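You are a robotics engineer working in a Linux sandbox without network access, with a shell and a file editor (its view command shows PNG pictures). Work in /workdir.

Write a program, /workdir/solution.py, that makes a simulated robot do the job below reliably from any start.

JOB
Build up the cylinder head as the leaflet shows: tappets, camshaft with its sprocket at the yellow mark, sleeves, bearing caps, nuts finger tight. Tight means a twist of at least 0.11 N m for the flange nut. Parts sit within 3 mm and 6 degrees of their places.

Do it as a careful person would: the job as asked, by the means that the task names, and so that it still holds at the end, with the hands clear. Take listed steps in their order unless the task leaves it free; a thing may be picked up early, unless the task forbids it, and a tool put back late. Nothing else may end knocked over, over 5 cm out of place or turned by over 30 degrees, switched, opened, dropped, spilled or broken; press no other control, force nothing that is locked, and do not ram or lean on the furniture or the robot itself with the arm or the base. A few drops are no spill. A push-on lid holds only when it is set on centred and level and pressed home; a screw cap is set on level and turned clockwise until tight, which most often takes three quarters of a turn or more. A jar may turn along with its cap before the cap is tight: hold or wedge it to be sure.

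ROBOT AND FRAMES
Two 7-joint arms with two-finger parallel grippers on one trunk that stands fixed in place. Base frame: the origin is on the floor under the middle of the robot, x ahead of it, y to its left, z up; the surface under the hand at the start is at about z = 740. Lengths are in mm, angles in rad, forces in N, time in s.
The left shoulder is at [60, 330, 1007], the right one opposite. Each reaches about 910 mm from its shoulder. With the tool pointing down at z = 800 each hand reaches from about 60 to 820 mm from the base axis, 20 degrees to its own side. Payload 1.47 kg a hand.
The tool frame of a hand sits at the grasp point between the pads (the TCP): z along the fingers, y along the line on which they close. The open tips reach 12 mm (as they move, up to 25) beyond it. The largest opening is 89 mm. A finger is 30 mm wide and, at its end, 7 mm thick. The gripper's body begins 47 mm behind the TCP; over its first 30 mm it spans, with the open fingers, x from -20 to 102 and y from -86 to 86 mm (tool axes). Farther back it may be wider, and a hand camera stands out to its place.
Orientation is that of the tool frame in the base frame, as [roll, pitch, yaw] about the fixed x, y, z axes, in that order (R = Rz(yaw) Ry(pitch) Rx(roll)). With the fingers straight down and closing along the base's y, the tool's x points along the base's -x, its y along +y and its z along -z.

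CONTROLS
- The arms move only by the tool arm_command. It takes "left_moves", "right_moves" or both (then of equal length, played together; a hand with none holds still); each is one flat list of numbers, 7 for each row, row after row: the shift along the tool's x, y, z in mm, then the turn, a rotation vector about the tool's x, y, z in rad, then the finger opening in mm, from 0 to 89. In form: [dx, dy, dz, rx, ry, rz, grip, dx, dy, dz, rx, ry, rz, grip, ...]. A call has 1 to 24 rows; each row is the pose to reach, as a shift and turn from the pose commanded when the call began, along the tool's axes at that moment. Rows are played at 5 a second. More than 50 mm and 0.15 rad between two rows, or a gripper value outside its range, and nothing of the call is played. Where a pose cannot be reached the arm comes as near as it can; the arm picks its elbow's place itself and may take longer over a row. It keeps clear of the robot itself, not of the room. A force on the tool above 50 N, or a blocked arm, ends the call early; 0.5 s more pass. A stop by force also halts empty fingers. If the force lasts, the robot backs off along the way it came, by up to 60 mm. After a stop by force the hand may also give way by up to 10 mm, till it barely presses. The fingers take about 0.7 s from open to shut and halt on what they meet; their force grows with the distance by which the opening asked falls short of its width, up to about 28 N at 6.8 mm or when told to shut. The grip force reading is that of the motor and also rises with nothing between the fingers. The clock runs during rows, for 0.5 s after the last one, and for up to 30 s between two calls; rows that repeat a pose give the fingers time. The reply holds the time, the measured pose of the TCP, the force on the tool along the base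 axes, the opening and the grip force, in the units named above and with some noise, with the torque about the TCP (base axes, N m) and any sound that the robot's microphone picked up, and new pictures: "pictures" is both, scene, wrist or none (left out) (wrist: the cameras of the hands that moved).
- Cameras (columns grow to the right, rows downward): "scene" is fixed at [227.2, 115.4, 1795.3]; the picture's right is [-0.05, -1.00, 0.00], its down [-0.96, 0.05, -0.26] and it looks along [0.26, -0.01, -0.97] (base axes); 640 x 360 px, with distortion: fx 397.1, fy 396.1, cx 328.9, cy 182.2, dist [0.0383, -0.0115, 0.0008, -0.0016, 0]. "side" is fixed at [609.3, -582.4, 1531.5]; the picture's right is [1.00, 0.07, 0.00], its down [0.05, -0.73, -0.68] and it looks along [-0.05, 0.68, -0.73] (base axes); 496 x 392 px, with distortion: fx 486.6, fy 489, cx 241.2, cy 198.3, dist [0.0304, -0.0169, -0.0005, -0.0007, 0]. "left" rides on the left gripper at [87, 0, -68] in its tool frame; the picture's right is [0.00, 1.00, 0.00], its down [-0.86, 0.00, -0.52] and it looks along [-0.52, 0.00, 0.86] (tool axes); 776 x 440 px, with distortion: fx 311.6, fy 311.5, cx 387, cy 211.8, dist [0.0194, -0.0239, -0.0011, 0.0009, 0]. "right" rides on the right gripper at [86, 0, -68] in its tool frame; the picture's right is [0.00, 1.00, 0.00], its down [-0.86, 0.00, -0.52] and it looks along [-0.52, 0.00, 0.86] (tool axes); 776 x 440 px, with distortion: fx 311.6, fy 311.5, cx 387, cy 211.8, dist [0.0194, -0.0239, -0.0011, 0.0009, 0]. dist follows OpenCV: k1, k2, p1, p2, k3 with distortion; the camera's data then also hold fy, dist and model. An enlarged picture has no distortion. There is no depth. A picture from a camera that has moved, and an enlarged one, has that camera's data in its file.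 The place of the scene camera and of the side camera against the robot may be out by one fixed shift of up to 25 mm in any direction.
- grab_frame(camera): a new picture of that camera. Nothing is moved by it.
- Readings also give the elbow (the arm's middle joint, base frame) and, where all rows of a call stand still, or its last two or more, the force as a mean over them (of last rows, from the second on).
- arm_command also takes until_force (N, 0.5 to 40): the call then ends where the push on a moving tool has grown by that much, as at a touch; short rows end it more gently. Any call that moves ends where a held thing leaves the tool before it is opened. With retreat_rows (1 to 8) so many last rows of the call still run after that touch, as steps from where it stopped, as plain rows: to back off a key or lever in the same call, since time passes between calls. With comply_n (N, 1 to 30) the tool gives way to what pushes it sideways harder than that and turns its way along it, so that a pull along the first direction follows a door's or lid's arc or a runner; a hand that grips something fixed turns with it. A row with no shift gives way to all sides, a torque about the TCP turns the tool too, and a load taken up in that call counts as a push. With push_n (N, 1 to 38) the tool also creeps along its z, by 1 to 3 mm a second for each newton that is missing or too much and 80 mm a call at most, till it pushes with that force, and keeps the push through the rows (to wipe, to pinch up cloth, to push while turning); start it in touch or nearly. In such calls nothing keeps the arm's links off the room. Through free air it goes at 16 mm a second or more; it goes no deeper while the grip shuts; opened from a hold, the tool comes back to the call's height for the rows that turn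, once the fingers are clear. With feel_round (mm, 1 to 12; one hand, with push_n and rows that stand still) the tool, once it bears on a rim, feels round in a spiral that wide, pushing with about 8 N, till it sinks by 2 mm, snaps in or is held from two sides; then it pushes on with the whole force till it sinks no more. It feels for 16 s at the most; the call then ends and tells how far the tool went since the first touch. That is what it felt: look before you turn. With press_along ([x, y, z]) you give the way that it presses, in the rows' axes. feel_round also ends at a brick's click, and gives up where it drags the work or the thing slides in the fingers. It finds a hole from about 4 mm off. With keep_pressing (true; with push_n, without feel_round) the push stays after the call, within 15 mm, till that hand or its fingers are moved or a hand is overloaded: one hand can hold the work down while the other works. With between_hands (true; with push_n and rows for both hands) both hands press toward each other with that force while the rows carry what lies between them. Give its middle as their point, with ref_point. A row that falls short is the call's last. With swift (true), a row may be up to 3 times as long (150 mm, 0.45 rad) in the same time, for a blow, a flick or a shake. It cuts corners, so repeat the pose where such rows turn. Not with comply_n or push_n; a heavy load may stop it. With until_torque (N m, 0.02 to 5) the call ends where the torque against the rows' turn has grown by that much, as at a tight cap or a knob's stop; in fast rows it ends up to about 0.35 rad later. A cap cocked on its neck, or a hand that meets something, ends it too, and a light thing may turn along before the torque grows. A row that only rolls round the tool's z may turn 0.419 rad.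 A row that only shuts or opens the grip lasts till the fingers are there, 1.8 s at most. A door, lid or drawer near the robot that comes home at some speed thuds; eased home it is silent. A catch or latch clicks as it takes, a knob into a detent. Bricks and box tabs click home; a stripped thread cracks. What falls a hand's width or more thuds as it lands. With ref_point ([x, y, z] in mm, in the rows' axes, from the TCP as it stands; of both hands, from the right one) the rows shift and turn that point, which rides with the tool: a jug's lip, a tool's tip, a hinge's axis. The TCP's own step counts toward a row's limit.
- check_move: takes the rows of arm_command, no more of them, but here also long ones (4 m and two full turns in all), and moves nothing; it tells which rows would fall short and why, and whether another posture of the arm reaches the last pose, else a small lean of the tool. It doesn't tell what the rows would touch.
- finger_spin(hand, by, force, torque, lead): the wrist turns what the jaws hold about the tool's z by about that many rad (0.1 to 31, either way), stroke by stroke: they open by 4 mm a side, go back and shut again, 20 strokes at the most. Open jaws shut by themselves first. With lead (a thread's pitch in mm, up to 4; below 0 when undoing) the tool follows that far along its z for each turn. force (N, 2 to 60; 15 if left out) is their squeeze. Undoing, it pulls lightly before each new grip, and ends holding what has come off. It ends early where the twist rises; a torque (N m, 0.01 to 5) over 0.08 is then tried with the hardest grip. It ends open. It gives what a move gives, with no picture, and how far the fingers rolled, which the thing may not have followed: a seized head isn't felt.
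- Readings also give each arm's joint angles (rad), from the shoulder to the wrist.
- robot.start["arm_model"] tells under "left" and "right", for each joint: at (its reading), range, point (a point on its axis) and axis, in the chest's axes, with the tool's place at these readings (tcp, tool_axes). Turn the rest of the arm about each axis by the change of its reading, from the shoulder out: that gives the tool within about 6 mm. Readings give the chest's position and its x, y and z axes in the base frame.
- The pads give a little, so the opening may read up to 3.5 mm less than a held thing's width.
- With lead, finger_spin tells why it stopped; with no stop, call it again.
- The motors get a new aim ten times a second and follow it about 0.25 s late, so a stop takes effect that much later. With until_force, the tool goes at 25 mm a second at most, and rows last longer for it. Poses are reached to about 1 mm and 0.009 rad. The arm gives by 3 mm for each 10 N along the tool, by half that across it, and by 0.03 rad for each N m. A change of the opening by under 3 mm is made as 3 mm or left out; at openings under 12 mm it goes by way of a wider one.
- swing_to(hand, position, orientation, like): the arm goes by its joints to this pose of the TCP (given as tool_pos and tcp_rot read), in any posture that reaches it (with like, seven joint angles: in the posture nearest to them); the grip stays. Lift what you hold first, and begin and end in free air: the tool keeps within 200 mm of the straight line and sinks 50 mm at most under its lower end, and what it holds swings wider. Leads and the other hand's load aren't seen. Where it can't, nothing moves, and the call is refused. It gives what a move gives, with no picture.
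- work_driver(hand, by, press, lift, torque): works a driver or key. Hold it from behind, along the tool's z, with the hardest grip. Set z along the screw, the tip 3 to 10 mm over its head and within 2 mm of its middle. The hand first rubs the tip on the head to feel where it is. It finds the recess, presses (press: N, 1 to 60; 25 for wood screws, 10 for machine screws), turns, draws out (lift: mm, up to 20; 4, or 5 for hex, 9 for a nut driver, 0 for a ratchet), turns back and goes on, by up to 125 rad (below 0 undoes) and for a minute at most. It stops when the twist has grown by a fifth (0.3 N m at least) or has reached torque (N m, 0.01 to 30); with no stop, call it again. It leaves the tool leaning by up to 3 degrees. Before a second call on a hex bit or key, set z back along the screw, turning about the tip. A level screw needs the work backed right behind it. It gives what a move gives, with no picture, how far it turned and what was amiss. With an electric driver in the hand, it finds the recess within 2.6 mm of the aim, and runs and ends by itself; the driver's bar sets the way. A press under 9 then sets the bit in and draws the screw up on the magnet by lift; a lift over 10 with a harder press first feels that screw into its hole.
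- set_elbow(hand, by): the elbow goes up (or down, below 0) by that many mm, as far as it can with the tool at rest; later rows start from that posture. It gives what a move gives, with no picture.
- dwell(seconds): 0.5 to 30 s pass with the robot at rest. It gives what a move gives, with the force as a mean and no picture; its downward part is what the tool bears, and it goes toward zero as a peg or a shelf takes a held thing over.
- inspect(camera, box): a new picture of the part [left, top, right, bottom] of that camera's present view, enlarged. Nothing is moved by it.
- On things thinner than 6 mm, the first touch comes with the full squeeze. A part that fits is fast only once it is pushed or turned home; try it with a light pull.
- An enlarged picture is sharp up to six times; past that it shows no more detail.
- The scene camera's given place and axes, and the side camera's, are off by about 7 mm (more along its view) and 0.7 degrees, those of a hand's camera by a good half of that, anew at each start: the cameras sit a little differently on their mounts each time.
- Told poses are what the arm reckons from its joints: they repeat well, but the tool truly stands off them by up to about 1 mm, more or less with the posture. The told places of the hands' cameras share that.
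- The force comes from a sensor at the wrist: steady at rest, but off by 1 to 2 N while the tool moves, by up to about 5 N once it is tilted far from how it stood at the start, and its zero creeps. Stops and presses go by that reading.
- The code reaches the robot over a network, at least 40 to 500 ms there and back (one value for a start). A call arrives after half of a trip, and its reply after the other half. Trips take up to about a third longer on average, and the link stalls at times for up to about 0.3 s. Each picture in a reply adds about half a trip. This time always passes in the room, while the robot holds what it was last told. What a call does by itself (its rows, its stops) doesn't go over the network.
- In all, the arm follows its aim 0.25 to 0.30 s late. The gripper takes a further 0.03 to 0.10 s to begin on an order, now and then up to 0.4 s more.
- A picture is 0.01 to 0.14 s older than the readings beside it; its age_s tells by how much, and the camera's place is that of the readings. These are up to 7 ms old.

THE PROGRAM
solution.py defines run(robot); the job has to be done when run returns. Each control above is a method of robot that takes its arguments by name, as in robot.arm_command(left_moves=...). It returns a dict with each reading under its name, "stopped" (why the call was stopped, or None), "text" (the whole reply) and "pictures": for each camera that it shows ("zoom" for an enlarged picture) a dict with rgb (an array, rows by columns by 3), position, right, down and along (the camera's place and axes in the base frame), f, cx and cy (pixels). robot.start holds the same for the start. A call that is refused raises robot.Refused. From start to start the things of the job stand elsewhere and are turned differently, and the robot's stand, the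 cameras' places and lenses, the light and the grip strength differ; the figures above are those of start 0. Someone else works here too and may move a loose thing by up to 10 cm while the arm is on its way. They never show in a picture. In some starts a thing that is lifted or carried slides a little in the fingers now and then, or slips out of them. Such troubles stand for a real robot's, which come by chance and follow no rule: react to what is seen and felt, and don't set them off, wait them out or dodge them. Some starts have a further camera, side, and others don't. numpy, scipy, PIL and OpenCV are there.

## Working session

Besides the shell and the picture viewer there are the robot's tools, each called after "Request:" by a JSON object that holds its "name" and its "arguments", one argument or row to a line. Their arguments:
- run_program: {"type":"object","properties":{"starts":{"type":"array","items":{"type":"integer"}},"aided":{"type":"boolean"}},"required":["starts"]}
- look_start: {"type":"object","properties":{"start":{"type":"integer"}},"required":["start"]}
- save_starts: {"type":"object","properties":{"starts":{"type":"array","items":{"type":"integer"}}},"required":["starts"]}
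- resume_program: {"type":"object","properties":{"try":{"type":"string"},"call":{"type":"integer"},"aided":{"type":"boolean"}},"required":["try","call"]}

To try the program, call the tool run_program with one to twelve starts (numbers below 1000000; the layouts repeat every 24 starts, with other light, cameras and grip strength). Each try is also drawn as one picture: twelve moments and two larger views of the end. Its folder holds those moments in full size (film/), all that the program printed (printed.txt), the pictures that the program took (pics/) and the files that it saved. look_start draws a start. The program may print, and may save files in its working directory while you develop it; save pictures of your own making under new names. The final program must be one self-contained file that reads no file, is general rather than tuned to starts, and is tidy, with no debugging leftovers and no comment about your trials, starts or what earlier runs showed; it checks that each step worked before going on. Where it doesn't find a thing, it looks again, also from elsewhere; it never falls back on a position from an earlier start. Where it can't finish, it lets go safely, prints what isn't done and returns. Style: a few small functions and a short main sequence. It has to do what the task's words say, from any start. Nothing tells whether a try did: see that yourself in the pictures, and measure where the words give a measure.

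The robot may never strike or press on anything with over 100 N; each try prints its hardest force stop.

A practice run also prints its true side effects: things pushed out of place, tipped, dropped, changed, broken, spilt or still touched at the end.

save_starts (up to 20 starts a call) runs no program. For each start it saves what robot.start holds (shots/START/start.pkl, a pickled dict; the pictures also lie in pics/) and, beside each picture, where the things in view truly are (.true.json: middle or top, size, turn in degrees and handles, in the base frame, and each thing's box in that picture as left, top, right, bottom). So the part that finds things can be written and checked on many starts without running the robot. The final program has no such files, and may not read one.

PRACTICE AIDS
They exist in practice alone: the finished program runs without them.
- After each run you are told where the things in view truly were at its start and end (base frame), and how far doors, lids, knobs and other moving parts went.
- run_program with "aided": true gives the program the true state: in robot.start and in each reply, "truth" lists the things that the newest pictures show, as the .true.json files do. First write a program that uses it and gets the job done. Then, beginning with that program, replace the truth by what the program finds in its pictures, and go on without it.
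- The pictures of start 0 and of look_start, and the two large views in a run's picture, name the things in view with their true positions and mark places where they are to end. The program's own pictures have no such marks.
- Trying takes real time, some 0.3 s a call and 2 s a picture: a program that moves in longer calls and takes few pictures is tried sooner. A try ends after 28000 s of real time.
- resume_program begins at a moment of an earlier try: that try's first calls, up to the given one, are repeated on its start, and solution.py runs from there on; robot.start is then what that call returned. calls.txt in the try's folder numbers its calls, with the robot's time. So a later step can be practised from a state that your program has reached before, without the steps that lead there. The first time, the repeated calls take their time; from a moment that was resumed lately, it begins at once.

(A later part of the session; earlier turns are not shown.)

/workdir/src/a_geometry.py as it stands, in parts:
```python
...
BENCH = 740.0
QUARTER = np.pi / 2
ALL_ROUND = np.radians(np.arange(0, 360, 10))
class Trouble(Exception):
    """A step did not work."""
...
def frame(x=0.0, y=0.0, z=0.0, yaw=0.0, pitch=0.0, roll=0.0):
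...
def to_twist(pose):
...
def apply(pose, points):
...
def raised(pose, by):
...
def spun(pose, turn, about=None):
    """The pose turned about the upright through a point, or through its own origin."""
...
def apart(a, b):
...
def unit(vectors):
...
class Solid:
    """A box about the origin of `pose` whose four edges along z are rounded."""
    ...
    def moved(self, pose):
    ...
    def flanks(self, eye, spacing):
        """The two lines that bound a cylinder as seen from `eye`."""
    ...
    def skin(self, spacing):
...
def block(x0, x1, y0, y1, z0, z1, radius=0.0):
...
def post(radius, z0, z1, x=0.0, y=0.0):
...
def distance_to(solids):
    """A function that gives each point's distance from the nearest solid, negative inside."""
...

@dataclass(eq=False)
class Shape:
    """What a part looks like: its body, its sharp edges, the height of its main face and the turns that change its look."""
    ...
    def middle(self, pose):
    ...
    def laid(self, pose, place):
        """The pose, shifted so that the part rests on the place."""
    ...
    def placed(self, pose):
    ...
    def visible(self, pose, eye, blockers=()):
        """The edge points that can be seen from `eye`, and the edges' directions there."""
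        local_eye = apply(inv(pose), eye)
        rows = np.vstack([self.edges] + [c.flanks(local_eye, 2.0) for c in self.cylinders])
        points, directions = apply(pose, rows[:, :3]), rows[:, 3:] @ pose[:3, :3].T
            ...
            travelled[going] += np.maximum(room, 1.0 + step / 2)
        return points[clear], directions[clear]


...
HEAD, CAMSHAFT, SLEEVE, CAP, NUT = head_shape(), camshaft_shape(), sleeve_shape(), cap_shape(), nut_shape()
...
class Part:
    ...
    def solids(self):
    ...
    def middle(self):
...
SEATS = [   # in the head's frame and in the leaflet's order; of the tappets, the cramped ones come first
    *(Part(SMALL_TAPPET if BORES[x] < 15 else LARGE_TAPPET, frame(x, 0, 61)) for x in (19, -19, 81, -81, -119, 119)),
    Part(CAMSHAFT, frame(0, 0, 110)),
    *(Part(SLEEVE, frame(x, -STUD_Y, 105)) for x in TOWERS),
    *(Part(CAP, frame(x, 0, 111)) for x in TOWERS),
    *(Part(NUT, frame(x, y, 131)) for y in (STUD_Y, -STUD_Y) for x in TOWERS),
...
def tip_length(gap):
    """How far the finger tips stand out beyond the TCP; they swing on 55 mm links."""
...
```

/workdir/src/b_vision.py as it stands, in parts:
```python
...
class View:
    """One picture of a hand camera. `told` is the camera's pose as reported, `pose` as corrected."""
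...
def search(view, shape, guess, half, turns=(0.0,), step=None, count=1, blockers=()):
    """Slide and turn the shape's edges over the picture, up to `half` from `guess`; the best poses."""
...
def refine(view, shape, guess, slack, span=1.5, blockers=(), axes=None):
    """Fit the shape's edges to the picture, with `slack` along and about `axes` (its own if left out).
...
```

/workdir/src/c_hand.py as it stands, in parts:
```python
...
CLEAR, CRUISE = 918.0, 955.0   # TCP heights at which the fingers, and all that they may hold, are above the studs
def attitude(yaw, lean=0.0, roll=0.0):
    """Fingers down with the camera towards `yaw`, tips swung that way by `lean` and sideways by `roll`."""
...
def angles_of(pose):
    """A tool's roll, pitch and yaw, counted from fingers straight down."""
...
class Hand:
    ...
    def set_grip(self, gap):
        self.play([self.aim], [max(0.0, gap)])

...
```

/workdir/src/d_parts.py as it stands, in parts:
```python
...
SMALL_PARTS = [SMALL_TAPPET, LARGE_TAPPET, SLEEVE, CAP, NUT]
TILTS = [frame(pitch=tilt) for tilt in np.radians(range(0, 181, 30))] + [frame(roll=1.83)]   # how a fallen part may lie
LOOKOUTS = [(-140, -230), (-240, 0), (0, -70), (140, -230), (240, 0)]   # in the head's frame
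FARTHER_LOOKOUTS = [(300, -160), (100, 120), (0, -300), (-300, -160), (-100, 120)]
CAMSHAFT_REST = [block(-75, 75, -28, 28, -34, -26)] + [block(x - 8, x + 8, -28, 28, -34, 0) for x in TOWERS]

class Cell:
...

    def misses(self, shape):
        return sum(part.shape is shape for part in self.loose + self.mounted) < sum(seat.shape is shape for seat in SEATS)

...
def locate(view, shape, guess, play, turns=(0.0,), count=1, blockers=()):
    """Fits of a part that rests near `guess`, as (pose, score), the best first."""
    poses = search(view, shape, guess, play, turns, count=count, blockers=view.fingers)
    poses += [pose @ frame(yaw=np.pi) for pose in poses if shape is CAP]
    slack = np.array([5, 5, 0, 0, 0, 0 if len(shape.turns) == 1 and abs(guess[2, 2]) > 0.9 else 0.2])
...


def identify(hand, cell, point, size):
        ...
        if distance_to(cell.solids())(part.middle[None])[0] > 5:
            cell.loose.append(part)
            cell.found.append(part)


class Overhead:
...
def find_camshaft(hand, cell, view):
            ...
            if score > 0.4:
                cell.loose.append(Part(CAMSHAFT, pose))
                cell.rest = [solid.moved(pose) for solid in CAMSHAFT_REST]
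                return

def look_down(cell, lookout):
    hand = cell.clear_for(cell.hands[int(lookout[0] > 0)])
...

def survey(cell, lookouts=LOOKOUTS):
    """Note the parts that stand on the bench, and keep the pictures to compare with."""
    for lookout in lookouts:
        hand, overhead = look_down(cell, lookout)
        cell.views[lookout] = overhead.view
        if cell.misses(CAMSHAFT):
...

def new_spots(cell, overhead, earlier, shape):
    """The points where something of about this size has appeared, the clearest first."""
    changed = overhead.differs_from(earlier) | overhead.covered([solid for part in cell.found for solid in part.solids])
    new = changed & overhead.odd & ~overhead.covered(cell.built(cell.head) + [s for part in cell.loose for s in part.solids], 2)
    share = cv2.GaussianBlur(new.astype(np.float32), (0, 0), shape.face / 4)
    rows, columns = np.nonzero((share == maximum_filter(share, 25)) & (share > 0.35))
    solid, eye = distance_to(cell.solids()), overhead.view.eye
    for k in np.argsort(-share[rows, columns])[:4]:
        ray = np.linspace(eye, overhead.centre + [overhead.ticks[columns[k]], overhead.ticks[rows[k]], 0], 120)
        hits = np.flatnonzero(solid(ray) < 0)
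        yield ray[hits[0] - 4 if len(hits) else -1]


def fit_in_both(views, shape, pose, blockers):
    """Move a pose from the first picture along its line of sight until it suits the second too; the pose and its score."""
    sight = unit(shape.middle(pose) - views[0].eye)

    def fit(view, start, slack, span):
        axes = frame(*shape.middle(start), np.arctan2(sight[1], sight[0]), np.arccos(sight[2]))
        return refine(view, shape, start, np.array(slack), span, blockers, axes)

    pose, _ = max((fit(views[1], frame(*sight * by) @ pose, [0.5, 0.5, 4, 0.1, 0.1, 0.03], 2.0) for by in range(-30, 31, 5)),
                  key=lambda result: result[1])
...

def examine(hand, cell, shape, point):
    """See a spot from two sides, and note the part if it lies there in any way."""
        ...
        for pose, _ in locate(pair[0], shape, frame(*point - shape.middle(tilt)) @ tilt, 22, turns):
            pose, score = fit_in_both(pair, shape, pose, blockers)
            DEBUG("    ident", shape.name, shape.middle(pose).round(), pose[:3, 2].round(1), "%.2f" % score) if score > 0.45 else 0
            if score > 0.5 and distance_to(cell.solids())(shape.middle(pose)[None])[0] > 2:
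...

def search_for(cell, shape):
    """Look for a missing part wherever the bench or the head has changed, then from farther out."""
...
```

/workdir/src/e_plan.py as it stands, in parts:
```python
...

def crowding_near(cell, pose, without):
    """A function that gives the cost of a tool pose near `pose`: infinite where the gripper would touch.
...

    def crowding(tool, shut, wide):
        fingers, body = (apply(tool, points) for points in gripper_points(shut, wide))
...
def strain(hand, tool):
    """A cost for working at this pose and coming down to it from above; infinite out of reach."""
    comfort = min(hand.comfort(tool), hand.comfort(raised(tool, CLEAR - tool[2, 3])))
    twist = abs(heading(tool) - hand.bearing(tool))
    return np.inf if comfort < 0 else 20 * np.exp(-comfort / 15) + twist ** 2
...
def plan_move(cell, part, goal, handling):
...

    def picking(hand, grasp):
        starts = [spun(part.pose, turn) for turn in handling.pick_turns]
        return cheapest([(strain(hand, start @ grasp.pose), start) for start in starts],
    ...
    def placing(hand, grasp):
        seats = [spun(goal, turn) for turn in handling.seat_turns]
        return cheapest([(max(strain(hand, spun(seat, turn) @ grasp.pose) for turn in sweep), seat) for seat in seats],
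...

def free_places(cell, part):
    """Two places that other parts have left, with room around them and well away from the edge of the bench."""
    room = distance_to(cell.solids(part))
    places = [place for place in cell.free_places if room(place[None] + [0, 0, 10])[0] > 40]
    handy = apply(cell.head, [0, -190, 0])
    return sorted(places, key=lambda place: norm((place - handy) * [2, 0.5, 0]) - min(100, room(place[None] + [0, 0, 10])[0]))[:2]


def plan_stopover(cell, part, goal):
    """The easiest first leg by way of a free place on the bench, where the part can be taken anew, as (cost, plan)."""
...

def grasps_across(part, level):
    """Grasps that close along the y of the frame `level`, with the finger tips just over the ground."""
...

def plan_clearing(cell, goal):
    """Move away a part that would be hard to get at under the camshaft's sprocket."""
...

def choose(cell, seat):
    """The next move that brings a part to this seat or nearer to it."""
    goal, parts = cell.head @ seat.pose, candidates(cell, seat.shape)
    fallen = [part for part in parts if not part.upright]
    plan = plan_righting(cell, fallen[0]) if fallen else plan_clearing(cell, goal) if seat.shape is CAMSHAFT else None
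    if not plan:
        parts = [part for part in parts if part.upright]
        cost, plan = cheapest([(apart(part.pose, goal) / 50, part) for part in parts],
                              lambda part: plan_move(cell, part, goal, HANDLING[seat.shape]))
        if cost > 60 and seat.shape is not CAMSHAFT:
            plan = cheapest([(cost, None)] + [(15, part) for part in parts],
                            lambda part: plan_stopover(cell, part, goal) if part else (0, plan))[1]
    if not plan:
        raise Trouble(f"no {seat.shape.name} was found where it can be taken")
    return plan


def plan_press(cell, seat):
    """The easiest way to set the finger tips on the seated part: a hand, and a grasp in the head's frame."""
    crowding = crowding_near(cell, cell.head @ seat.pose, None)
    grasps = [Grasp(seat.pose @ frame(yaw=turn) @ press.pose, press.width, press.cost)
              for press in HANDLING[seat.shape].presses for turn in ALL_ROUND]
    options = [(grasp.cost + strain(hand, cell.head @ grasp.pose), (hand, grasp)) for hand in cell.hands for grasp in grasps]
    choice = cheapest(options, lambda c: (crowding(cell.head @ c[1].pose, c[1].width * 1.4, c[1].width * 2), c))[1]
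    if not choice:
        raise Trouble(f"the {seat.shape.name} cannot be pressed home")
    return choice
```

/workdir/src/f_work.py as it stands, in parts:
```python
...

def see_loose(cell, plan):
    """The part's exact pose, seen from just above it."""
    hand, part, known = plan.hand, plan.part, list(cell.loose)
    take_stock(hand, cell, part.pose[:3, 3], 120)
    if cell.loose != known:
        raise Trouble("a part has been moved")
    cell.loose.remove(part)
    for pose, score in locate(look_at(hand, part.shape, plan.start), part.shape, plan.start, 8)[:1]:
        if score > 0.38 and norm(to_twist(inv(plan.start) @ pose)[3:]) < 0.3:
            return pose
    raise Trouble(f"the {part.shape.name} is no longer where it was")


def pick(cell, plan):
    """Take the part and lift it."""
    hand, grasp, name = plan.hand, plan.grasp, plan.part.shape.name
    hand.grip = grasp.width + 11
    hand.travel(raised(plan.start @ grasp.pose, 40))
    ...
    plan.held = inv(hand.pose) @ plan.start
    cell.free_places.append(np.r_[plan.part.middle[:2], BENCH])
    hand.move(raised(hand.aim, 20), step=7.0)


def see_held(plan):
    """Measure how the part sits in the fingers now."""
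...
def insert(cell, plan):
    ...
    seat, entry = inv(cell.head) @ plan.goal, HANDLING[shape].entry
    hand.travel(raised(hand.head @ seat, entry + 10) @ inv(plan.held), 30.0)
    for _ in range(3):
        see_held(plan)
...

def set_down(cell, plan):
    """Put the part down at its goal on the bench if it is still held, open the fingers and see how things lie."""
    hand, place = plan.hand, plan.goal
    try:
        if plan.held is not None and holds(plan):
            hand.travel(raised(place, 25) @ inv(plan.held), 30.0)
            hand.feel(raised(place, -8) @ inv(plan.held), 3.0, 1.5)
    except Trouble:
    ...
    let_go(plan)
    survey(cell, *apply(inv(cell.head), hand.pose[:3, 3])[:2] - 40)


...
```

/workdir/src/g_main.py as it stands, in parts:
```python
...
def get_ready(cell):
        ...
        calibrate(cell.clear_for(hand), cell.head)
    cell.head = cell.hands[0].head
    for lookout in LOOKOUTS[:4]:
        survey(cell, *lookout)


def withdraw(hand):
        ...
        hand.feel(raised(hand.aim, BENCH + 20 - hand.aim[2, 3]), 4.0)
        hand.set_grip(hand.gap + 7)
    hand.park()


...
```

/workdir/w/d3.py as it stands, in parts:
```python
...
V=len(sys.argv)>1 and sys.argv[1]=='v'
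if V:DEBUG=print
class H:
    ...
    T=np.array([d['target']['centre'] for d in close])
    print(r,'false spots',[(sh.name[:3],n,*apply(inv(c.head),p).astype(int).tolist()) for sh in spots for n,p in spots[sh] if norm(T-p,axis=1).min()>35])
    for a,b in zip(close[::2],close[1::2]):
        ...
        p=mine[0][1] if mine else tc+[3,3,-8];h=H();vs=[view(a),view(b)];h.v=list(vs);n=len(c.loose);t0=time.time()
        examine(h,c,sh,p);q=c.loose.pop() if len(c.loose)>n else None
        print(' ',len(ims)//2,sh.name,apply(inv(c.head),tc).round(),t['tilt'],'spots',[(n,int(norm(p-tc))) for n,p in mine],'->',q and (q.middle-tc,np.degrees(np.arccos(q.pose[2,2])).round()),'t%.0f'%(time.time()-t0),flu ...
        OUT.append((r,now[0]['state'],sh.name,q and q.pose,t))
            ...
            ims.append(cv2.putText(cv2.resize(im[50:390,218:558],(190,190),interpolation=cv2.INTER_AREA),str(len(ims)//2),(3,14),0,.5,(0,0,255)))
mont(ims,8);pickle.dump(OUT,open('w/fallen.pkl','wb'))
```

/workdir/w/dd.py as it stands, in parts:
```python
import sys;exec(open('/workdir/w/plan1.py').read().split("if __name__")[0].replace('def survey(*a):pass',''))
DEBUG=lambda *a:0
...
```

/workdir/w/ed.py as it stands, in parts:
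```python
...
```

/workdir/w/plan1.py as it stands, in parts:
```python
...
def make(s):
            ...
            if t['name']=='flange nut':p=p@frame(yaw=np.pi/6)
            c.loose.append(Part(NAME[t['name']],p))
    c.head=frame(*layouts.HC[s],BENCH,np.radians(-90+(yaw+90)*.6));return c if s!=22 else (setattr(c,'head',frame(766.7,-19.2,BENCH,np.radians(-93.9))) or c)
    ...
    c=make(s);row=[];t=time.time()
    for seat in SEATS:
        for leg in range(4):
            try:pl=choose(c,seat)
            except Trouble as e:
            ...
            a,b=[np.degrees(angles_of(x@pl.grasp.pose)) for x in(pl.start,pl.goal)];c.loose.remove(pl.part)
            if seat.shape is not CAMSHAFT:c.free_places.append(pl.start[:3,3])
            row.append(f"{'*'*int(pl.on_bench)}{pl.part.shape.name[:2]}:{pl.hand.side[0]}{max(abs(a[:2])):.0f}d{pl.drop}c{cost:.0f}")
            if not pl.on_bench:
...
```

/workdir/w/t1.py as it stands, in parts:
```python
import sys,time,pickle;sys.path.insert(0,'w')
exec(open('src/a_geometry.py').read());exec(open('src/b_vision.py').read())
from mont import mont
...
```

```bash
cd /workdir && cat > w/regress.py <<'E'
exec(open('w/dd.py').read())
import collections,random
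SH['head']=HEAD;SL={'see_seated':SEATED,'see_head':ON_BENCH,'see_held':PINCHED,'see_loose':np.array([5,5,0,0,0,.1])}
F=sorted(glob.glob('runs/02[4578]_*/v*_see_*.pkl'));random.Random(1).shuffle(F);out={};cnt=collections.Counter()
for f in F:
    d=pickle.load(open(f,'rb'));who=f.split('/')[-1][6:-4];key=(who,d['shape'])
    if cnt[key]>=25:continue
    cnt[key]+=1;v=View(dict(d['pic'],rgb=cv2.imdecode(d['png'],1)),d['corr']);v.fingers=[Solid(*s) for s in d['fingers']]
    p,s=refine(v,SH[d['shape']],d['pose'],SL[who],1.5,[Solid(*s) for s in d['blockers']],d['axes']);out[f]=(key,p,s)
pickle.dump(out,open(sys.argv[1],'wb'))
if len(sys.argv)>2:
    old=pickle.load(open(sys.argv[2],'rb'))
    for key in sorted(cnt):
        fs=[f for f in out if out[f][0]==key];a=np.array([old[f][2] for f in fs]);b=np.array([out[f][2] for f in fs]);e=[apart(old[f][1],out[f][1]) for f in fs]
        print(key,len(fs),'old %.2f/%.2f new %.2f/%.2f shift %.2f/%.2f'%(a.min(),np.median(a),b.min(),np.median(b),np.median(e),max(e)))
E
python3 w/regress.py w/r0.pkl && python3 - <<'E'
import sys;sys.path.insert(0,'w')
from ed import sub
sub('a_geometry.py','''        return points[clear], directions[clear]
''','''        _, distinct = np.unique(np.round(rays[clear] * length.mean()), axis=0, return_index=True)
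        return points[clear][distinct], directions[clear][distinct]
''')
sub('a_geometry.py',"c.flanks(local_eye, 2.0)","c.flanks(local_eye, 1.5)")
sub('a_geometry.py','"""The edge points that can be seen from `eye`, and','"""The edge points that can be seen and told apart from `eye`, and')
sub('d_parts.py','''            pose, score = fit_in_both(pair, shape, pose, blockers)
''','''            pose, score = fit_in_both(pair, shape, pose, blockers)
''')
s=open('src/d_parts.py').read()
a=s.index('def fit_in_both');b=s.index('def search_for')
s=s[:a]+'''def fit_in_both(views, shape, pose, around):
    """Move a pose from the first picture along its line of sight until it suits the second too and rests on something.

    Gives the pose and its score."""
    sight, room = unit(shape.middle(pose) - views[0].eye), distance_to(around)

    def fit(view, start, slack, span):
        axes = frame(*shape.middle(start), np.arctan2(sight[1], sight[0]), np.arccos(sight[2]))
        found, score = refine(view, shape, start, np.array(slack), span, around, axes)
        return found, score - 0.015 * max(0, abs(room(apply(found, shape.edges[:, :3])).min()) - 2)

    pose, _ = max((fit(views[1], frame(*sight * by) @ pose, [0.5, 0.5, 4, 0.1, 0.1, 0.03], 2.0) for by in range(-30, 31, 5)),
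                  key=lambda result: result[1])
    first = fit(views[0], pose, [2, 2, 0.1, 0.1, 0.1, 0.1], 1.5)
    second = fit(views[1], first[0], [0.5, 0.5, 3, 0.02, 0.02, 0.01], 1.0)
    return second[0], (first[1] + second[1]) / 2


def examine(cell, shape, point):
    """See a spot from two sides, and note the part if it lies there in any way."""
    views, fits = [], []
    around = [solid for solid in cell.solids() if distance_to([solid])(point[None])[0] < 80] + [TABLE]
    hand, poses = vantage(cell, [[*(point + side * cell.head[:3, 0])[:2], BENCH + 320] for side in (-55, 55)], 0.3)
    for pose in poses:
        hand.travel(pose)
        views.append(hand.look(point, 140))
    for tilt, pair in itertools.product(TILTS, (views, views[::-1])):
        turns = shape.turns if abs(tilt[2, 2]) > 0.9 else ALL_ROUND
        for pose, _ in locate(pair[0], shape, frame(*point - shape.middle(tilt)) @ tilt, 22, turns):
            pose, score = fit_in_both(pair, shape, pose, around)
            DEBUG("    ident", shape.name, shape.middle(pose).round(), pose[:3, 2].round(1), "%.2f" % score) if score > 0.45 else 0
            if score > 0.5 and distance_to(around)(shape.middle(pose)[None])[0] > 2:
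                fits.append(((score - 0.4) * sum(len(shape.visible(pose, view.eye, around)[0]) for view in views), pose))
    if fits:
        cell.loose.append(Part(shape, max(fits, key=lambda fit: fit[0])[1]))


'''+s[b:]
a=s.index('def look_down');b=s.index('def survey')
s=s[:a]+'''def vantage(cell, eyes, best_lean):
    """The hand, made ready, and its poses that bring the camera nearest to these points, looking down."""
    options = []
    for hand, yaw, lean in itertools.product(cell.hands, (0, -0.6, 0.6, -1.2, 1.2), (0.3, 0.54)):
        poses = [hand.camera_over(np.array(eye), 0, yaw, lean) for eye in eyes]
        off = norm([(pose @ hand.mount)[:3, 3] - eye for pose, eye in zip(poses, eyes)])
        options.append((off + 20 * abs(yaw) + 60 * abs(lean - best_lean) + 10 * abs(hand.bearing(poses[0])), hand, poses))
    _, hand, poses = min(options, key=lambda option: option[0])
    cell.clear_for(hand).grip = 15.0
    return hand, poses


def look_down(cell, lookout):
    hand, poses = vantage(cell, [apply(cell.head, [*lookout, 340])], 0.54)
    hand.travel(poses[0])
    view = hand.look()
    return hand, Overhead(view, view.eye, 300)


'''+s[b:]
s=s.replace("CAMSHAFT_REST = ","TABLE = block(-2000, 2000, -2000, 2000, 0, BENCH)\nCAMSHAFT_REST = ")
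open('src/d_parts.py','w').write(s)
s=open('w/d3.py').read()
s=s.replace("examine(h,c,sh,p)","vantage=lambda *a:(h,[0,0]);SC=[0];examine(c,sh,p)").replace("if V:DEBUG=print","def DEBUG(*a):\n    SC.append(float(a[-1]))\n    if V:print(*a)").replace("'t%.0f'","max(SC),'t%.0f'").replace("    print(r,'false spots'","    0 and print(r,'false spots'").replace("'spots',[(n,int(norm(p-tc))) for n,p in mine],","len(mine),").replace("np.degrees(np.arccos(q.pose[2,2])).round()","int(np.degrees(np.arccos(q.pose[2,2])))")
s=s.replace("mont(ims,8);pickle.dump(OUT,open('w/fallen.pkl','wb'))","mont(ims,8,f'w/{r}.png');pickle.dump(OUT,open(f'w/fallen_{r}.pkl','wb'))")
open('w/d3.py','w').write(s)
E
python3 w/regress.py w/r1.pkl w/r0.pkl; export OMP_NUM_THREADS=1 OPENBLAS_NUM_THREADS=1; python3 w/d3.py 029_start{9,13,15,16} > w/o1.txt & python3 w/d3.py 029_start{17,19,23,3} > w/o2.txt; wait; cat w/o1.txt w/o2.txt
```

```text
('see_head', 'head') 25 old 0.37/0.82 new 0.37/0.82 shift 0.03/0.09
('see_held', 'bearing cap') 8 old 0.80/0.82 new 0.80/0.84 shift 0.01/0.02
('see_held', 'camshaft') 14 old 0.52/0.59 new 0.52/0.60 shift 0.02/0.08
('see_held', 'large tappet') 25 old 0.59/0.84 new 0.60/0.84 shift 0.02/0.04
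('see_held', 'nut') 9 old 0.41/0.64 new 0.39/0.65 shift 0.02/0.14
('see_held', 'sleeve') 25 old 0.42/0.74 new 0.43/0.74 shift 0.01/0.09
('see_held', 'small tappet') 25 old 0.61/0.70 new 0.59/0.71 shift 0.01/0.03
('see_loose', 'bearing cap') 3 old 0.65/0.75 new 0.61/0.74 shift 0.02/0.03
('see_loose', 'camshaft') 12 old 0.47/0.60 new 0.45/0.61 shift 0.02/0.11
('see_loose', 'large tappet') 25 old 0.60/0.78 new 0.60/0.75 shift 0.01/0.23
('see_loose', 'sleeve') 20 old 0.89/0.97 new 0.87/0.97 shift 0.01/0.02
('see_loose', 'small tappet') 25 old 0.71/0.82 new 0.72/0.84 shift 0.01/0.08
('see_seated', 'bearing cap') 3 old 0.87/0.90 new 0.87/0.90 shift 0.01/0.07
('see_seated', 'large tappet') 25 old 0.77/0.91 new 0.77/0.92 shift 0.01/0.05
('see_seated', 'sleeve') 17 old 0.83/0.91 new 0.83/0.89 shift 0.02/0.07
('see_seated', 'small tappet') 25 old 0.73/0.89 new 0.77/0.89 shift 0.01/0.05
  0 small tappet [  57. -217.   14.] 90 3 -> (array([-0. ,  0.9, -1. ]), 89) 0.78 t9
  1 large tappet [  20. -255.   17.] 90 2 -> (array([-0.8,  0.3, -0.7]), 89) 0.88 t9
  2 small tappet [ -73. -158.   14.] 180 4 -> (array([-0.6, -0.1, -0.5]), 179) 0.94 t9
  3 large tappet [-141. -249.   17.] 90 2 -> None 0 t7
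  4 large tappet [ 292. -226.   14.] 180 1 -> None 0 t7
  5 large tappet [  72. -214.   14.] 0 3 -> (array([-0.1,  0.7, -1.4]), 1) 0.93 t9
  6 large tappet [ 9. 33. 75.] 90 1 -> (array([ 0.7, -0. , -1.1]), 89) 0.89 t9
  7 small tappet [-24. -84.  14.] 0 3 -> (array([-0. ,  1.9,  0.2]), 0) 0.9 t9
  8 small tappet [-62. -81.  14.] 90 5 -> (array([-0.1,  2.6,  1.4]), 96) 0.51 t9
  9 small tappet [-221.  -40.   14.] 180 2 -> (array([-0.6,  1.4, -0.1]), 179) 0.88 t9
  10 large tappet [ 197. -160.   14.] 0 2 -> (array([-0.7,  0. , -0.3]), 0) 0.89 t9
  11 large tappet [ 123. -117.   17.] 90 2 -> (array([-0.2, -0.9, -0.3]), 89) 0.9 t9
  12 small tappet [79. -2. 85.] 61 1 -> (array([-0.8,  0.1,  0.1]), 59) 0.69 t9
  13 small tappet [-14. -34.  72.] 90 2 -> (array([-0.7, -0.5,  0.2]), 90) 0.8 t9
  14 small tappet [ 77. -86.  15.] 90 4 -> (array([-1. , -1.1,  0.5]), 91) 0.79 t9
  15 large tappet [-22. -88.  15.] 0 4 -> (array([-0.8,  0.1, -1. ]), 1) 0.94 t9
  16 large tappet [ -16. -224.   18.] 90 3 -> (array([-0.6, -0.5, -1.1]), 88) 0.83 t9
  17 small tappet [-198. -134.   15.] 90 2 -> (array([ 0.9, -0. ,  0.3]), 93) 0.65 t9
  0 large tappet [ 125. -108.   14.] 0 4 -> None 0 t7
  1 large tappet [  87. -245.   17.] 90 1 -> (array([ 0. , -0.4,  0.9]), 88) 0.85 t9
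  2 large tappet [ 95. -93.  14.] 0 4 -> None 0 t8
  3 small tappet [ 13. -33.  72.] 0 2 -> (array([0.1, 0.3, 1. ]), 1) 0.85 t9
  4 small tappet [ -32. -222.   14.] 90 4 -> (array([-0.1, -0.2,  2.4]), 90) 0.77 t10
  5 large tappet [ 298. -201.   14.] 0 2 -> (array([ 1. ,  0. , -2.1]), 0) 0.93 t9
  6 large tappet [ 147. -215.   17.] 90 1 -> (array([ 0.8,  0.7, -0.8]), 89) 0.89 t9
  7 small tappet [86. -1. 86.] 118 1 -> (array([ 0.9,  1. , -0.4]), 61) 0.63 t8
  8 large tappet [  84. -275.   17.] 90 1 -> (array([ 0.6,  0.7, -0.2]), 89) 0.89 t9
  9 small tappet [-39. -96.  14.] 180 2 -> (array([ 0.7,  0.6, -0.3]), 179) 0.85 t9
  10 small tappet [-104.  -34.   72.] 90 2 -> (array([ 0.5,  0.5, -0.8]), 89) 0.8 t9
  11 large tappet [ 203. -144.   18.] 90 2 -> None 0 t8
  12 large tappet [ 118. -205.   18.] 90 2 -> None 0 t7
  13 large tappet [ 10. -35.  76.] 90 4 -> (array([ 0.8, -0.3, -0.5]), 89) 0.86 t9
  14 small tappet [-116. -163.   15.] 90 2 -> (array([ 1.1, -0.3, -0.3]), 89) 0.74 t9
  15 small tappet [-165. -123.   15.] 90 1 -> None 0.49 t9
  16 small tappet [-321. -174.   15.] 180 2 -> None 0.49 t7
  17 large tappet [ 216. -246.   14.] 0 0 -> None 0.84 t8
  18 large tappet [ 117. -169.   17.] 90 0 -> None 0.84 t9
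  19 large tappet [ -29. -200.   14.] 0 4 -> (array([ 0.2,  0. , -1.3]), 1) 0.96 t9
  20 small tappet [ -95. -153.   14.] 90 2 -> (array([ 0.5, -0.4,  0.4]), 90) 0.75 t9
```

```bash
cd /workdir && python3 - <<'E'
import sys;sys.path.insert(0,'w')
from ed import sub
sub('d_parts.py',"range(0, 181, 30))] + [frame(roll=1.83)]","range(-150, 181, 30))] + [frame(roll=-1.83), frame(roll=1.83)]")
sub('d_parts.py',"""> 0.9 else ALL_ROUND
        for pose, _ in locate(pair[0], shape, frame(*point - shape.middle(tilt)) @ tilt, 22, turns):
            pose, score = fit_in_both(pair, shape, pose, around)
""","""> 0.9 else ALL_ROUND[:18]
        for pose, score in locate(pair[0], shape, frame(*point - shape.middle(tilt)) @ tilt, 22, turns, 2, around):
            pose, score = fit_in_both(pair, shape, pose, around) if score > 0.33 else (pose, score)
""")
sub('d_parts.py',"                    examine(hand, cell, shape, point)","                    examine(cell, shape, point)")
sub('d_parts.py',"""            hand, overhead = look_down(cell, lookout)
            cell.loose =""","""            _, overhead = look_down(cell, lookout)
            cell.loose =""")
E
export OMP_NUM_THREADS=1 OPENBLAS_NUM_THREADS=1; python3 w/d3.py 029_start{13,15,16} > w/o1.txt & python3 w/d3.py v 029_start23 > w/o2.txt; wait; cat w/o1.txt; tail -22 w/o2.txt
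```

```text
  0 large tappet [ 292. -226.   14.] 180 1 -> None 0 t6
  1 large tappet [  72. -214.   14.] 0 3 -> (array([-0.1,  0.7, -1.4]), 1) 0.93 t8
  2 large tappet [ 9. 33. 75.] 90 1 -> (array([ 0.7, -0. , -1. ]), 89) 0.88 t11
  3 small tappet [-24. -84.  14.] 0 3 -> (array([-0. ,  1.9,  0.1]), 0) 0.9 t12
  4 small tappet [-62. -81.  14.] 90 5 -> (array([-0.1,  2.1,  0.6]), 94) 0.54 t9
  5 small tappet [-221.  -40.   14.] 180 2 -> (array([-0.6,  1.5, -0.1]), 179) 0.88 t10
  6 large tappet [ 197. -160.   14.] 0 2 -> (array([-0.7,  0. , -0.3]), 0) 0.89 t8
  7 large tappet [ 123. -117.   17.] 90 2 -> (array([-0.2, -0.9, -0.4]), 89) 0.91 t12
  8 small tappet [79. -2. 85.] 61 1 -> (array([-0.8,  0.1,  0.1]), 59) 0.69 t11
  9 small tappet [-14. -34.  72.] 90 2 -> (array([-0.7, -0.4,  0.3]), 89) 0.82 t10
  10 small tappet [ 77. -86.  15.] 90 4 -> (array([-1. , -1.1,  0.5]), 91) 0.79 t10
  11 large tappet [-22. -88.  15.] 0 4 -> (array([-0.8,  0.1, -1. ]), 1) 0.99 t9
  12 large tappet [ -16. -224.   18.] 90 3 -> (array([-0.8, -0.4, -1.1]), 89) 0.94 t10
  13 small tappet [-198. -134.   15.] 90 2 -> (array([ 0.2, -0.2, -1.6]), 90) 0.81 t10
    ident large tappet [ 637. -102.  815.] [-0.3 -1.  -0. ] 0.61
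    ident large tappet [ 638. -102.  814.] [-0.2 -1.   0. ] 0.86
    ident large tappet [ 638. -102.  813.] [ 0.2  1.  -0. ] 0.75
    ident large tappet [ 636. -101.  816.] [ 0.2  1.  -0. ] 0.47
    ident large tappet [ 638. -103.  815.] [ 0.2  1.  -0.1] 0.56
  2 large tappet [ 10. -35.  76.] 90 4 -> (array([ 0.8, -0.3, -0.5]), 89) 0.86 t11
    ident small tappet [509.  23. 754.] [ 0.4 -0.9  0. ] 0.80
    ident small tappet [509.  22. 754.] [-0.4  0.9 -0.1] 0.65
    ident small tappet [508.  24. 755.] [ 0.9  0.4 -0.1] 0.48
    ident small tappet [509.  23. 754.] [-0.4  0.9  0. ] 0.53
    ident small tappet [507.  26. 751.] [ 0.4 -0.9 -0.3] 0.46
  3 small tappet [-116. -163.   15.] 90 2 -> (array([ 1.1, -0.3, -0.3]), 89) 0.8 t10
    ident small tappet [548.  73. 755.] [ 0.7 -0.7 -0. ] 0.76
    ident small tappet [547.  72. 759.] [-0.7 -0.7 -0.2] 0.49
    ident small tappet [548.  73. 753.] [-0.7  0.7 -0. ] 0.68
    ident small tappet [548.  73. 754.] [-0.7  0.7 -0. ] 0.77
    ident small tappet [548.  72. 764.] [-0.7 -0.7 -0.2] 0.47
    ident small tappet [547.  74. 755.] [ 0.7 -0.7 -0.2] 0.49
  4 small tappet [-165. -123.   15.] 90 1 -> (array([ 0.2, -0.1,  0.1]), 90) 0.77 t10
    ident small tappet [496. 228. 755.] [-0. -0.  1.] 0.49
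    ident small tappet [496. 228. 755.] [-0. -0. -1.] 0.48
  5 small tappet [-321. -174.   15.] 180 2 -> None 0.49 t8
```

```bash
cd /workdir && python3 - <<'E'
import sys;sys.path.insert(0,'w')
from ed import sub
def cut(f,a,b,new):
    s=open('src/'+f).read();i=s.index(a);j=s.index(b,i) if b else len(s);open('src/'+f,'w').write(s[:i]+new+s[j:])
open('w/ed.py','a').write('''
def cut(f,a,b,new):
    f='/workdir/src/'+f;s=open(f).read();i=s.index(a);j=s.index(b,i) if b else len(s);open(f,'w').write(s[:i]+new+s[j:])
''')
# ---- parts
sub('d_parts.py',"    poses = search(view, shape, guess, play, turns, count=count, blockers=view.fingers)\n","    poses = search(view, shape, guess, play, turns, count=count, blockers=view.fingers) + [guess] * (count == 1)\n")
sub('d_parts.py','''    """See a spot from two sides, and note the part if it lies there in any way."""
    views, fits = [], []''','''    """See a spot from two sides; the best fit of the part there, however it may lie, as (pose, score)."""
    views, fits = [], []''')
sub('d_parts.py','''                fits.append(((score - 0.4) * sum(len(shape.visible(pose, view.eye, around)[0]) for view in views), pose))
    if fits:
        cell.loose.append(Part(shape, max(fits, key=lambda fit: fit[0])[1]))
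''','''                fits.append((pose, score))
    return max(fits, key=lambda fit: (fit[1] - 0.4) * sum(len(shape.visible(fit[0], view.eye, around)[0]) for view in views),
               default=(None, 0.0))
''')
cut('d_parts.py','def new_spots','def fit_in_both','''def new_spots(cell, overhead, earlier, shape):
    """The points where something of about this size has appeared, the clearest first."""
    changed = overhead.differs_from(earlier) | overhead.covered([solid for part in cell.found for solid in part.solids])
    new = changed & overhead.odd & ~overhead.covered(cell.built(cell.head) + [s for part in cell.loose for s in part.solids], 2)
    share = cv2.GaussianBlur(new.astype(np.float32), (0, 0), shape.face / 4)
    rows, columns = np.nonzero((share == maximum_filter(share, 25)) & (share > 0.35))
    solid, eye = distance_to(cell.solids()), overhead.view.eye
    for k in np.argsort(-share[rows, columns])[:4]:
        ray = np.linspace(eye, overhead.centre + [overhead.ticks[columns[k]], overhead.ticks[rows[k]], 0], 120)
        hits = np.flatnonzero(solid(ray) < 0)
        yield ray[hits[0] - 4 if len(hits) else -1]


def changes(cell, shape):
    """Such points as seen from one lookout after another."""
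    for lookout in LOOKOUTS:
        _, overhead = look_down(cell, lookout)
        cell.loose = [part for part in cell.loose if not overhead.shows_gone(part)]
        yield from new_spots(cell, overhead, cell.views[lookout], shape)


''')
cut('d_parts.py','def search_for',None,'''def search_for(cell, shape, hints=()):
    """If such a part is missing, look at the hinted points, then wherever something has changed, then farther out."""
    pose, score = None, 0.0
    for point in itertools.chain(hints, changes(cell, shape)) if cell.misses(shape) and shape in SMALL_PARTS else ():
        pose, score = max((pose, score), examine(cell, shape, point), key=lambda fit: fit[1])
        if score > 0.68:
            break
    if score:
        cell.loose.append(Part(shape, pose))
    for lookout in FARTHER_LOOKOUTS:
        if cell.misses(shape):
            survey(cell, [lookout])
''')
# ---- plan
cut('e_plan.py','def crowding_near','    def crowding(','''def unmapped(cell, pose):
    """What lies farther out than the work and this pose: the leaflet slopes up behind, other things stand to the right."""
    x, y, _ = apply(inv(cell.head), pose[:3, 3])
    return [block(-900, 900, 0, 500, -500, 0).moved(cell.head @ frame(y=max(90, y + 25), roll=1.0)),
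            block(max(300, x + 40), 900, 0, 500, 0, 200).moved(cell.head)]


def crowding_near(cell, pose, without):
    """A function that gives the cost of a tool pose near `pose`: infinite where the gripper would touch."""
    beyond, solids = distance_to(unmapped(cell, pose)), cell.solids(without)
    close, near = (distance_to(within(reach, pose[:3, 3], solids)) for reach in (75, 150))

''')
sub('d_parts.py',"[solid for solid in cell.solids() if distance_to([solid])(point[None])[0] < 80] + [TABLE]","within(80, point, cell.solids())")
sub('d_parts.py',"TABLE = block(-2000, 2000, -2000, 2000, 0, BENCH)\n","")
sub('a_geometry.py','''@dataclass(eq=False)
class Shape:''','''def within(reach, point, solids):
    """The solids that come this near to the point, and the bench."""
    return [solid for solid in solids if distance_to([solid])(point[None])[0] < reach] + [post(3000, 0, BENCH)]


@dataclass(eq=False)
class Shape:''')
sub('e_plan.py',"    comfort = min(hand.comfort(tool), hand.comfort(raised(tool, CLEAR - tool[2, 3])))\n","    comfort = min(hand.comfort(tool), hand.comfort(raised(tool, CLEAR - tool[2, 3]))) if tool[2, 2] < -0.45 else -1\n")
sub('e_plan.py',"starts = [spun(part.pose, turn) for turn","starts = [part.pose @ frame(yaw=turn) for turn")
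sub('e_plan.py',"seats = [spun(goal, turn) for turn","seats = [spun(goal, turn, part.shape.middle(goal)) for turn")
cut('e_plan.py','def free_places','def plan_stopover','''def free_places(cell, part):
    """A roomy place before each end of the head. They lie between places where parts stood, and so on the bench."""
    places = np.array([(a.pose + b.pose)[:3, 3] / 2 for a, b in itertools.combinations(cell.found, 2)])
    x, y, _ = apply(inv(cell.head), places).T
    costs = 0.1 * abs(x) + 0.4 * abs(y + 170) - np.minimum(distance_to(cell.solids(part))(places + [0, 0, 10]), 70)
    return [places[np.argmin(costs + 1000 * (x * side < 0))] for side in (-1, 1)]


''')
cut('e_plan.py','def grasps_across','def plan_clearing','''def all_grasps(shape):
    """Across the part in each of its directions and from all sides; a nut is taken by its flange."""
    bites = [(0, 10), (-8, 7), (8, 7), (0, 4), (-12, 3), (12, 3), (0, 1.5), (-16, 4), (16, 4), (0, -3)]   # the last need flat faces
    for axes in [frame(roll=QUARTER), frame(), frame(yaw=QUARTER)][:2 + (len(shape.turns) > 1)]:
        width, ends = np.ptp(shape.edges[:, :3] @ axes[:3, 1]), axes[2, 1] > 0.5
        middle = frame(z=1.5 if shape is NUT and not ends else shape.face / 2) @ axes
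        for lean, yaw in itertools.product(np.radians(range(-3, 357, 15)), (0, np.pi)):
            for cost, (along, depth) in enumerate(bites if ends else bites[:7]):
                yield Grasp(middle @ attitude(yaw, lean) @ frame(-along, 0, depth - tip_length(width)), width, 2.0 * cost)


def plan_righting(cell, part):
    """Stand a fallen or hemmed-in part up on a free place or, failing that, lay it there on its side or as it is."""
    side = frame(roll=1.83) if part.shape is NUT else frame(pitch=QUARTER)
    for rest in frame(), side, inv(side), frame(pitch=np.pi):
        grasps = [grasp for grasp in all_grasps(part.shape) if (rest @ grasp.pose)[2, 2] < -0.5]
        handling = replace(HANDLING[part.shape], grasps=grasps, seat_turns=ALL_ROUND[::2], drops=[0, 4, 8, 12])
        _, plan = cheapest([(norm(place - part.middle) / 20, place) for place in free_places(cell, part)],
                           lambda place: plan_move(cell, part, part.shape.laid(rest, place), handling))
        if plan:
            return plan


''')
cut('e_plan.py','def choose','def plan_press','''def choose(cell, seat):
    """The next move that brings a part to this seat or nearer to it."""
    search_for(cell, seat.shape)
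    goal, parts = cell.head @ seat.pose, [part for part in cell.loose if part.shape is seat.shape]
    strays = [part for part in parts if not part.upright or part.pose[2, 3] > BENCH + 40]
    plan = plan_righting(cell, strays[0]) if strays else plan_clearing(cell, goal) if seat.shape is CAMSHAFT else None
    parts = [part for part in parts if part.upright]
    if parts and not plan:
        cost, plan = cheapest([(apart(part.pose, goal) / 50, part) for part in parts],
                              lambda part: plan_move(cell, part, goal, HANDLING[seat.shape]))
        if cost > 60 and seat.shape is not CAMSHAFT:
            _, plan = cheapest([(cost, None)] + [(15, part) for part in parts],
                               lambda part: plan_stopover(cell, part, goal) if part else (0, plan))
            plan = plan or plan_righting(cell, parts[0])
    if not plan:
        raise Trouble(f"no {seat.shape.name} was found where it can be taken")
    return plan


def plan_way(cell, plan, goal):
    """The straight way to the tool pose `goal`, rising no more than the held part and the gripper need to pass."""
    width, start = plan.grasp.width, plan.hand.aim
    points = np.vstack([*gripper_points(width, width), *(solid.skin(6.0) for solid in plan.part.shape.placed(plan.held))])
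    room = distance_to(cell.solids() + unmapped(cell, plan.start) + [post(3000, 0, BENCH + 28)])
    way, height = [], min(start[2, 3], goal[2, 3])
    for pose in [start] + line(start, goal, 14.0):
        while height < CRUISE and room(apply(raised(pose, height - pose[2, 3]), points)).min() < 8:
            height += 4
        way[-1:] = [raised(step, height - step[2, 3]) for step in way[-1:] + [pose]]
    return way


''')
# ---- work
cut('f_work.py','def see_loose','def pick','''def see_loose(cell, plan):
    """The part's exact pose, seen from just above it. One that was seen from two sides after a fall may be hidden now."""
    hand, part, known = plan.hand, plan.part, list(cell.loose)
    take_stock(hand, cell, Overhead(hand.look(), part.middle, 120))
    if cell.loose != known:
        raise Trouble("a part has been moved")
    cell.loose.remove(part)
    view = look_at(hand, part.shape, plan.start)
    pose, score = locate(view, part.shape, plan.start, 8, blockers=within(120, part.middle, cell.solids()))[0]
    if score > 0.38 and norm(to_twist(inv(plan.start) @ pose)[3:]) < 0.3:
        return pose
    if part in cell.found:
        raise Trouble(f"the {part.shape.name} is no longer where it was")
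    return plan.start


''')
sub('d_parts.py',"                cell.loose.append(Part(CAMSHAFT, pose))\n","                cell.note(Part(CAMSHAFT, pose))\n")
sub('d_parts.py',"            cell.loose.append(part)\n            cell.found.append(part)\n","            cell.note(part)\n")
sub('d_parts.py',"    def misses(self","    def note(self, part):\n        self.loose.append(part)\n        self.found.append(part)\n\n    def misses(self")
sub('d_parts.py',"overhead.covered([solid for part in cell.found for solid in part.solids])","overhead.covered([part.solids[0] for part in cell.found if part.shape is shape])")
sub('f_work.py',"    cell.free_places.append(np.r_[plan.part.middle[:2], BENCH])\n","")
sub('f_work.py','''def see_held(plan):''','''def carry(cell, plan, pose):
    """Bring the held part to this pose, keeping it low where the arm can."""
    hand, goal = plan.hand, pose @ inv(plan.held)
    way = plan_way(cell, plan, goal)
    if all(hand.comfort(step) > -2 for step in way):
        hand.move(*way, goal, step=20.0)
    else:
        hand.travel(goal, 20.0)


def see_held(plan):''')
sub('f_work.py',"    hand.travel(raised(hand.head @ seat, entry + 10) @ inv(plan.held), 30.0)\n","    carry(cell, plan, raised(hand.head @ seat, entry + 10))\n")
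sub('f_work.py',"            hand.travel(raised(place, 25) @ inv(plan.held), 30.0)\n","            carry(cell, plan, raised(place, 25))\n")
sub('f_work.py',", open the fingers and see how things lie.",", and open the fingers.")
sub('f_work.py',"    survey(cell, *apply(inv(cell.head), hand.pose[:3, 3])[:2] - 40)\n","")
sub('f_work.py','''        set_down(cell, plan)
''','''        set_down(cell, plan)
        search_for(cell, plan.part.shape, [plan.part.shape.middle(plan.goal)])
''')
sub('g_main.py','''    cell.head = cell.hands[0].head
    for lookout in LOOKOUTS[:4]:
        survey(cell, *lookout)
''','''    cell.head = cell.hands[0].head
''')
sub('g_main.py','''        for seat in SEATS:
            mount(cell, seat)
''','''        survey(cell)
        for seat in SEATS:
            mount(cell, seat)
            if seat.shape is CAMSHAFT:
                survey(cell)
''')
sub('g_main.py','''4.0)
        hand.set_grip(hand.gap + 7)
''','''4.0)
    hand.set_grip(hand.gap + 7)
''')
sub('c_hand.py',"[max(0.0, gap)]","[np.clip(gap, 0.0, 89.0)]")
s=open('w/plan1.py').read()
s=s.replace("            c.loose.append(Part(NAME[t['name']],p))","            c.note(Part(NAME[t['name']],p))").replace("def survey(*a):pass","def search_for(*a):pass").replace("            if seat.shape is not CAMSHAFT:c.free_places.append(pl.start[:3,3])\n","""            pl.held=inv(pl.grasp.pose);pl.hand.aim=raised(pl.start@pl.grasp.pose,20);way=plan_way(c,pl,raised(pl.goal,25 if pl.on_bench else HANDLING[seat.shape].entry+10)@pl.grasp.pose)
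            W='[%s k%.0f]'%(' '.join('%.0f'%((way[int(k*(len(way)-1))]@pl.held)[2,3]-BENCH) for k in(0,.33,.66,1)),min(map(pl.hand.comfort,way)))
""").replace("c{cost:.0f}\")","c{cost:.0f}\"+W)")
open('w/plan1.py','w').write(s)
s=open('w/dd.py').read().replace("def survey(*a):pass","def search_for(*a):pass");open('w/dd.py','w').write(s)
E
cat > w/d4.py <<'E'
exec(open('w/dd.py').read())
import re
# plan for landed tappets from truth-like poses
for f in sys.argv[1:]:
  for r,st,name,pose,t in pickle.load(open(f,'rb')):
    if pose is None:continue
    c=cell_of(r,st);D0=load(r)[0]['state'];c.found=[Part(SH[n],p) for n,p in D0['loose']];q=Part(SH[name],pose)
    if 'tappet' in name:c.loose=[p for p in c.found if distance_to(p.solids)(q.middle[None])[0]>25 or p.shape is CAMSHAFT];c.loose.remove(min([p for p in c.loose if p.shape is q.shape],key=lambda p:apart(p.pose,pose)))
    c.loose.append(q);t0=time.time();row=[]
    for k in range(4):
        pl=plan_righting(c,q)
        if not pl:row.append('NONE');break
        g=apply(inv(pl.grasp.pose),q.shape.middle(np.eye(4)))
        row.append(f"{pl.hand.side[0]} w{pl.grasp.width:.0f}{'E' if abs(pl.grasp.pose[2,1])>.5 else ''} b({g[0]:.0f},{tip_length(pl.grasp.width)-g[2]:.0f}) {np.degrees(angles_of(pl.start@pl.grasp.pose)).astype(int)}>{np.degrees(angles_of(pl.goal@pl.grasp.pose)).astype(int)[1:]} d{pl.drop} z{pl.goal[2,2]:.0f}")
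        c.loose.remove(q);q=Part(q.shape,pl.goal);c.loose.append(q)
        if q.upright:break
    print(r[9:],name[:3],apply(inv(c.head),t['centre']).astype(int),t['tilt'],' | '.join(row),apply(inv(c.head),q.middle)[:2].astype(int),'t%.0f'%(time.time()-t0),flush=True)
E
export OMP_NUM_THREADS=1 OPENBLAS_NUM_THREADS=1; ls w/fallen*; timeout 560 python3 w/d4.py w/fallen_029_start16.pkl > w/o1.txt 2>&1 & timeout 560 python3 w/d4.py w/fallen_029_start3.pkl > w/o2.txt 2>&1; wait; cat w/o1.txt w/o2.txt
```

```text
w/fallen.pkl
w/fallen_029_start16.pkl
w/fallen_029_start23.pkl
w/fallen_029_start3.pkl
13 lar [  72 -214   13] 0 l w33 b(-8,7) [  0   1 -67]>[  3 -40] d0 z1 [  59 -229] t2
13 lar [ 8 32 74] 90 NONE [ 8 33] t4
13 sma [-23 -84  13] 0 l w28 b(0,2) [  0 -12 -21]>[-12  40] d0 z1 [ -17 -209] t5
13 sma [-61 -80  13] 90 NONE [-63 -80] t7
13 sma [-220  -39   13] 180 l w28 b(-8,7) [  0 -56 -89]>[32 80] d12 z0 | l w28 b(-12,3) [-17 -55  94]>[  32 -100] d12 z1 [-125 -192] t2
15 lar [ 197 -159   14] 0 r w33 b(-8,7) [ 0  2 83]>[  3 119] d0 z1 [   7 -186] t5
15 lar [ 122 -117   17] 90 r w28E b(-16,4) [  0   1 -23]>[  3 110] d0 z0 | r w33 b(0,10) [-40  -9  27]>[-12 -19] d0 z0 | r w33 b(12,3) [34 28 -2]>[-57 -40] d12 z1 [   7 -186] t11
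15 sma [79 -1 85] 61 NONE [79 -2] t6
15 sma [-14 -33  72] 90 NONE [-13 -34] t6
16 sma [ 76 -86  14] 90 l w28E b(-0,4) [ -1 -20 -28]>[ 18 -30] d0 z0 | r w28 b(0,4) [ 0 33 59]>[-57 -40] d8 z1 [ -45 -223] t6
16 lar [-22 -87  14] 0 NONE [-22 -88] t10
16 lar [ -16 -223   17] 90 l w28E b(0,10) [ 0  0 -4]>[  3 -30] d0 z0 | l w33 b(0,10) [  11   32 -113]>[-57  59] d0 z1 [ -12 -202] t4
16 sma [-197 -134   14] 90 l w28 b(12,3) [-11  32  18]>[ -57 -100] d12 z1 [-182 -176] t0
17 lar [  87 -245   16] 90 r w33 b(-8,7) [ 17 -54  76]>[ 32 -19] d12 z1 [ 177 -182] t1
17 sma [ 13 -32  71] 0 NONE [ 12 -32] t7
17 sma [ -31 -221   13] 90 r w28 b(0,1) [  8  33 -12]>[-57 -19] d8 z1 [-234 -162] t1
19 lar [ 298 -200   14] 0 r w33 b(12,3) [ 1 32 -9]>[ 32 -40] d0 z1 [ 160 -231] t1
19 lar [ 146 -215   17] 90 r w33 b(8,7) [  8  32 -44]>[-57 -59] d12 z1 [  38 -233] t1
19 sma [85  0 86] 118 r w28 b(-12,3) [  3 -58  78]>[ 3 80] d0 z1 [  23 -188] t3
19 lar [  84 -274   17] 90 l w33 b(0,4) [   6   32 -128]>[-57  19] d8 z1 [  38 -233] t1
19 sma [-38 -96  14] 180 l w28 b(-12,3) [  0 -12 -30]>[ -12 -120] d0 z-1 | r w28 b(-8,7) [  0 -57 -60]>[32 99] d8 z0 | r w28 b(-12,3) [-17 -55 114]>[32 99] d8 z1 [  23 -188] t15
19 sma [-104  -33   72] 90 r w28 b(-12,3) [ -2 -56 -18]>[ 32 100] d8 z1 [  23 -188] t1
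23 lar [ 10 -35  75] 90 r w33 b(0,1) [-11   3  75]>[ 3 19] d0 z0 | l w33 b(-8,7) [  0 -57  19]>[  32 -120] d12 z1 [   0 -227] t4
23 sma [-115 -163   14] 90 l w28E b(16,4) [  0 -13  23]>[ 18 -70] d0 z0 | l w28 b(-12,3) [ 17 -55   5]>[32 39] d8 z1 [-104 -232] t5
3 lar [ -28 -199   14] 0 r w33 b(-8,7) [ 1  1 37]>[ 3 40] d0 z1 [  -4 -226] t4
3 sma [ -94 -153   14] 90 l w28 b(12,3) [  9   3 -41]>[  3 -40] d0 z0 | r w28E b(-8,7) [ 0  3 49]>[ 3 49] d0 z0 | r w28E b(-8,7) [ 0  3 49]>[ 3 49] d0 z0 | r w28E b(-8,7) [ 0  3 49]>[ 3 49] d0 z0 [-118 -211] t11
```

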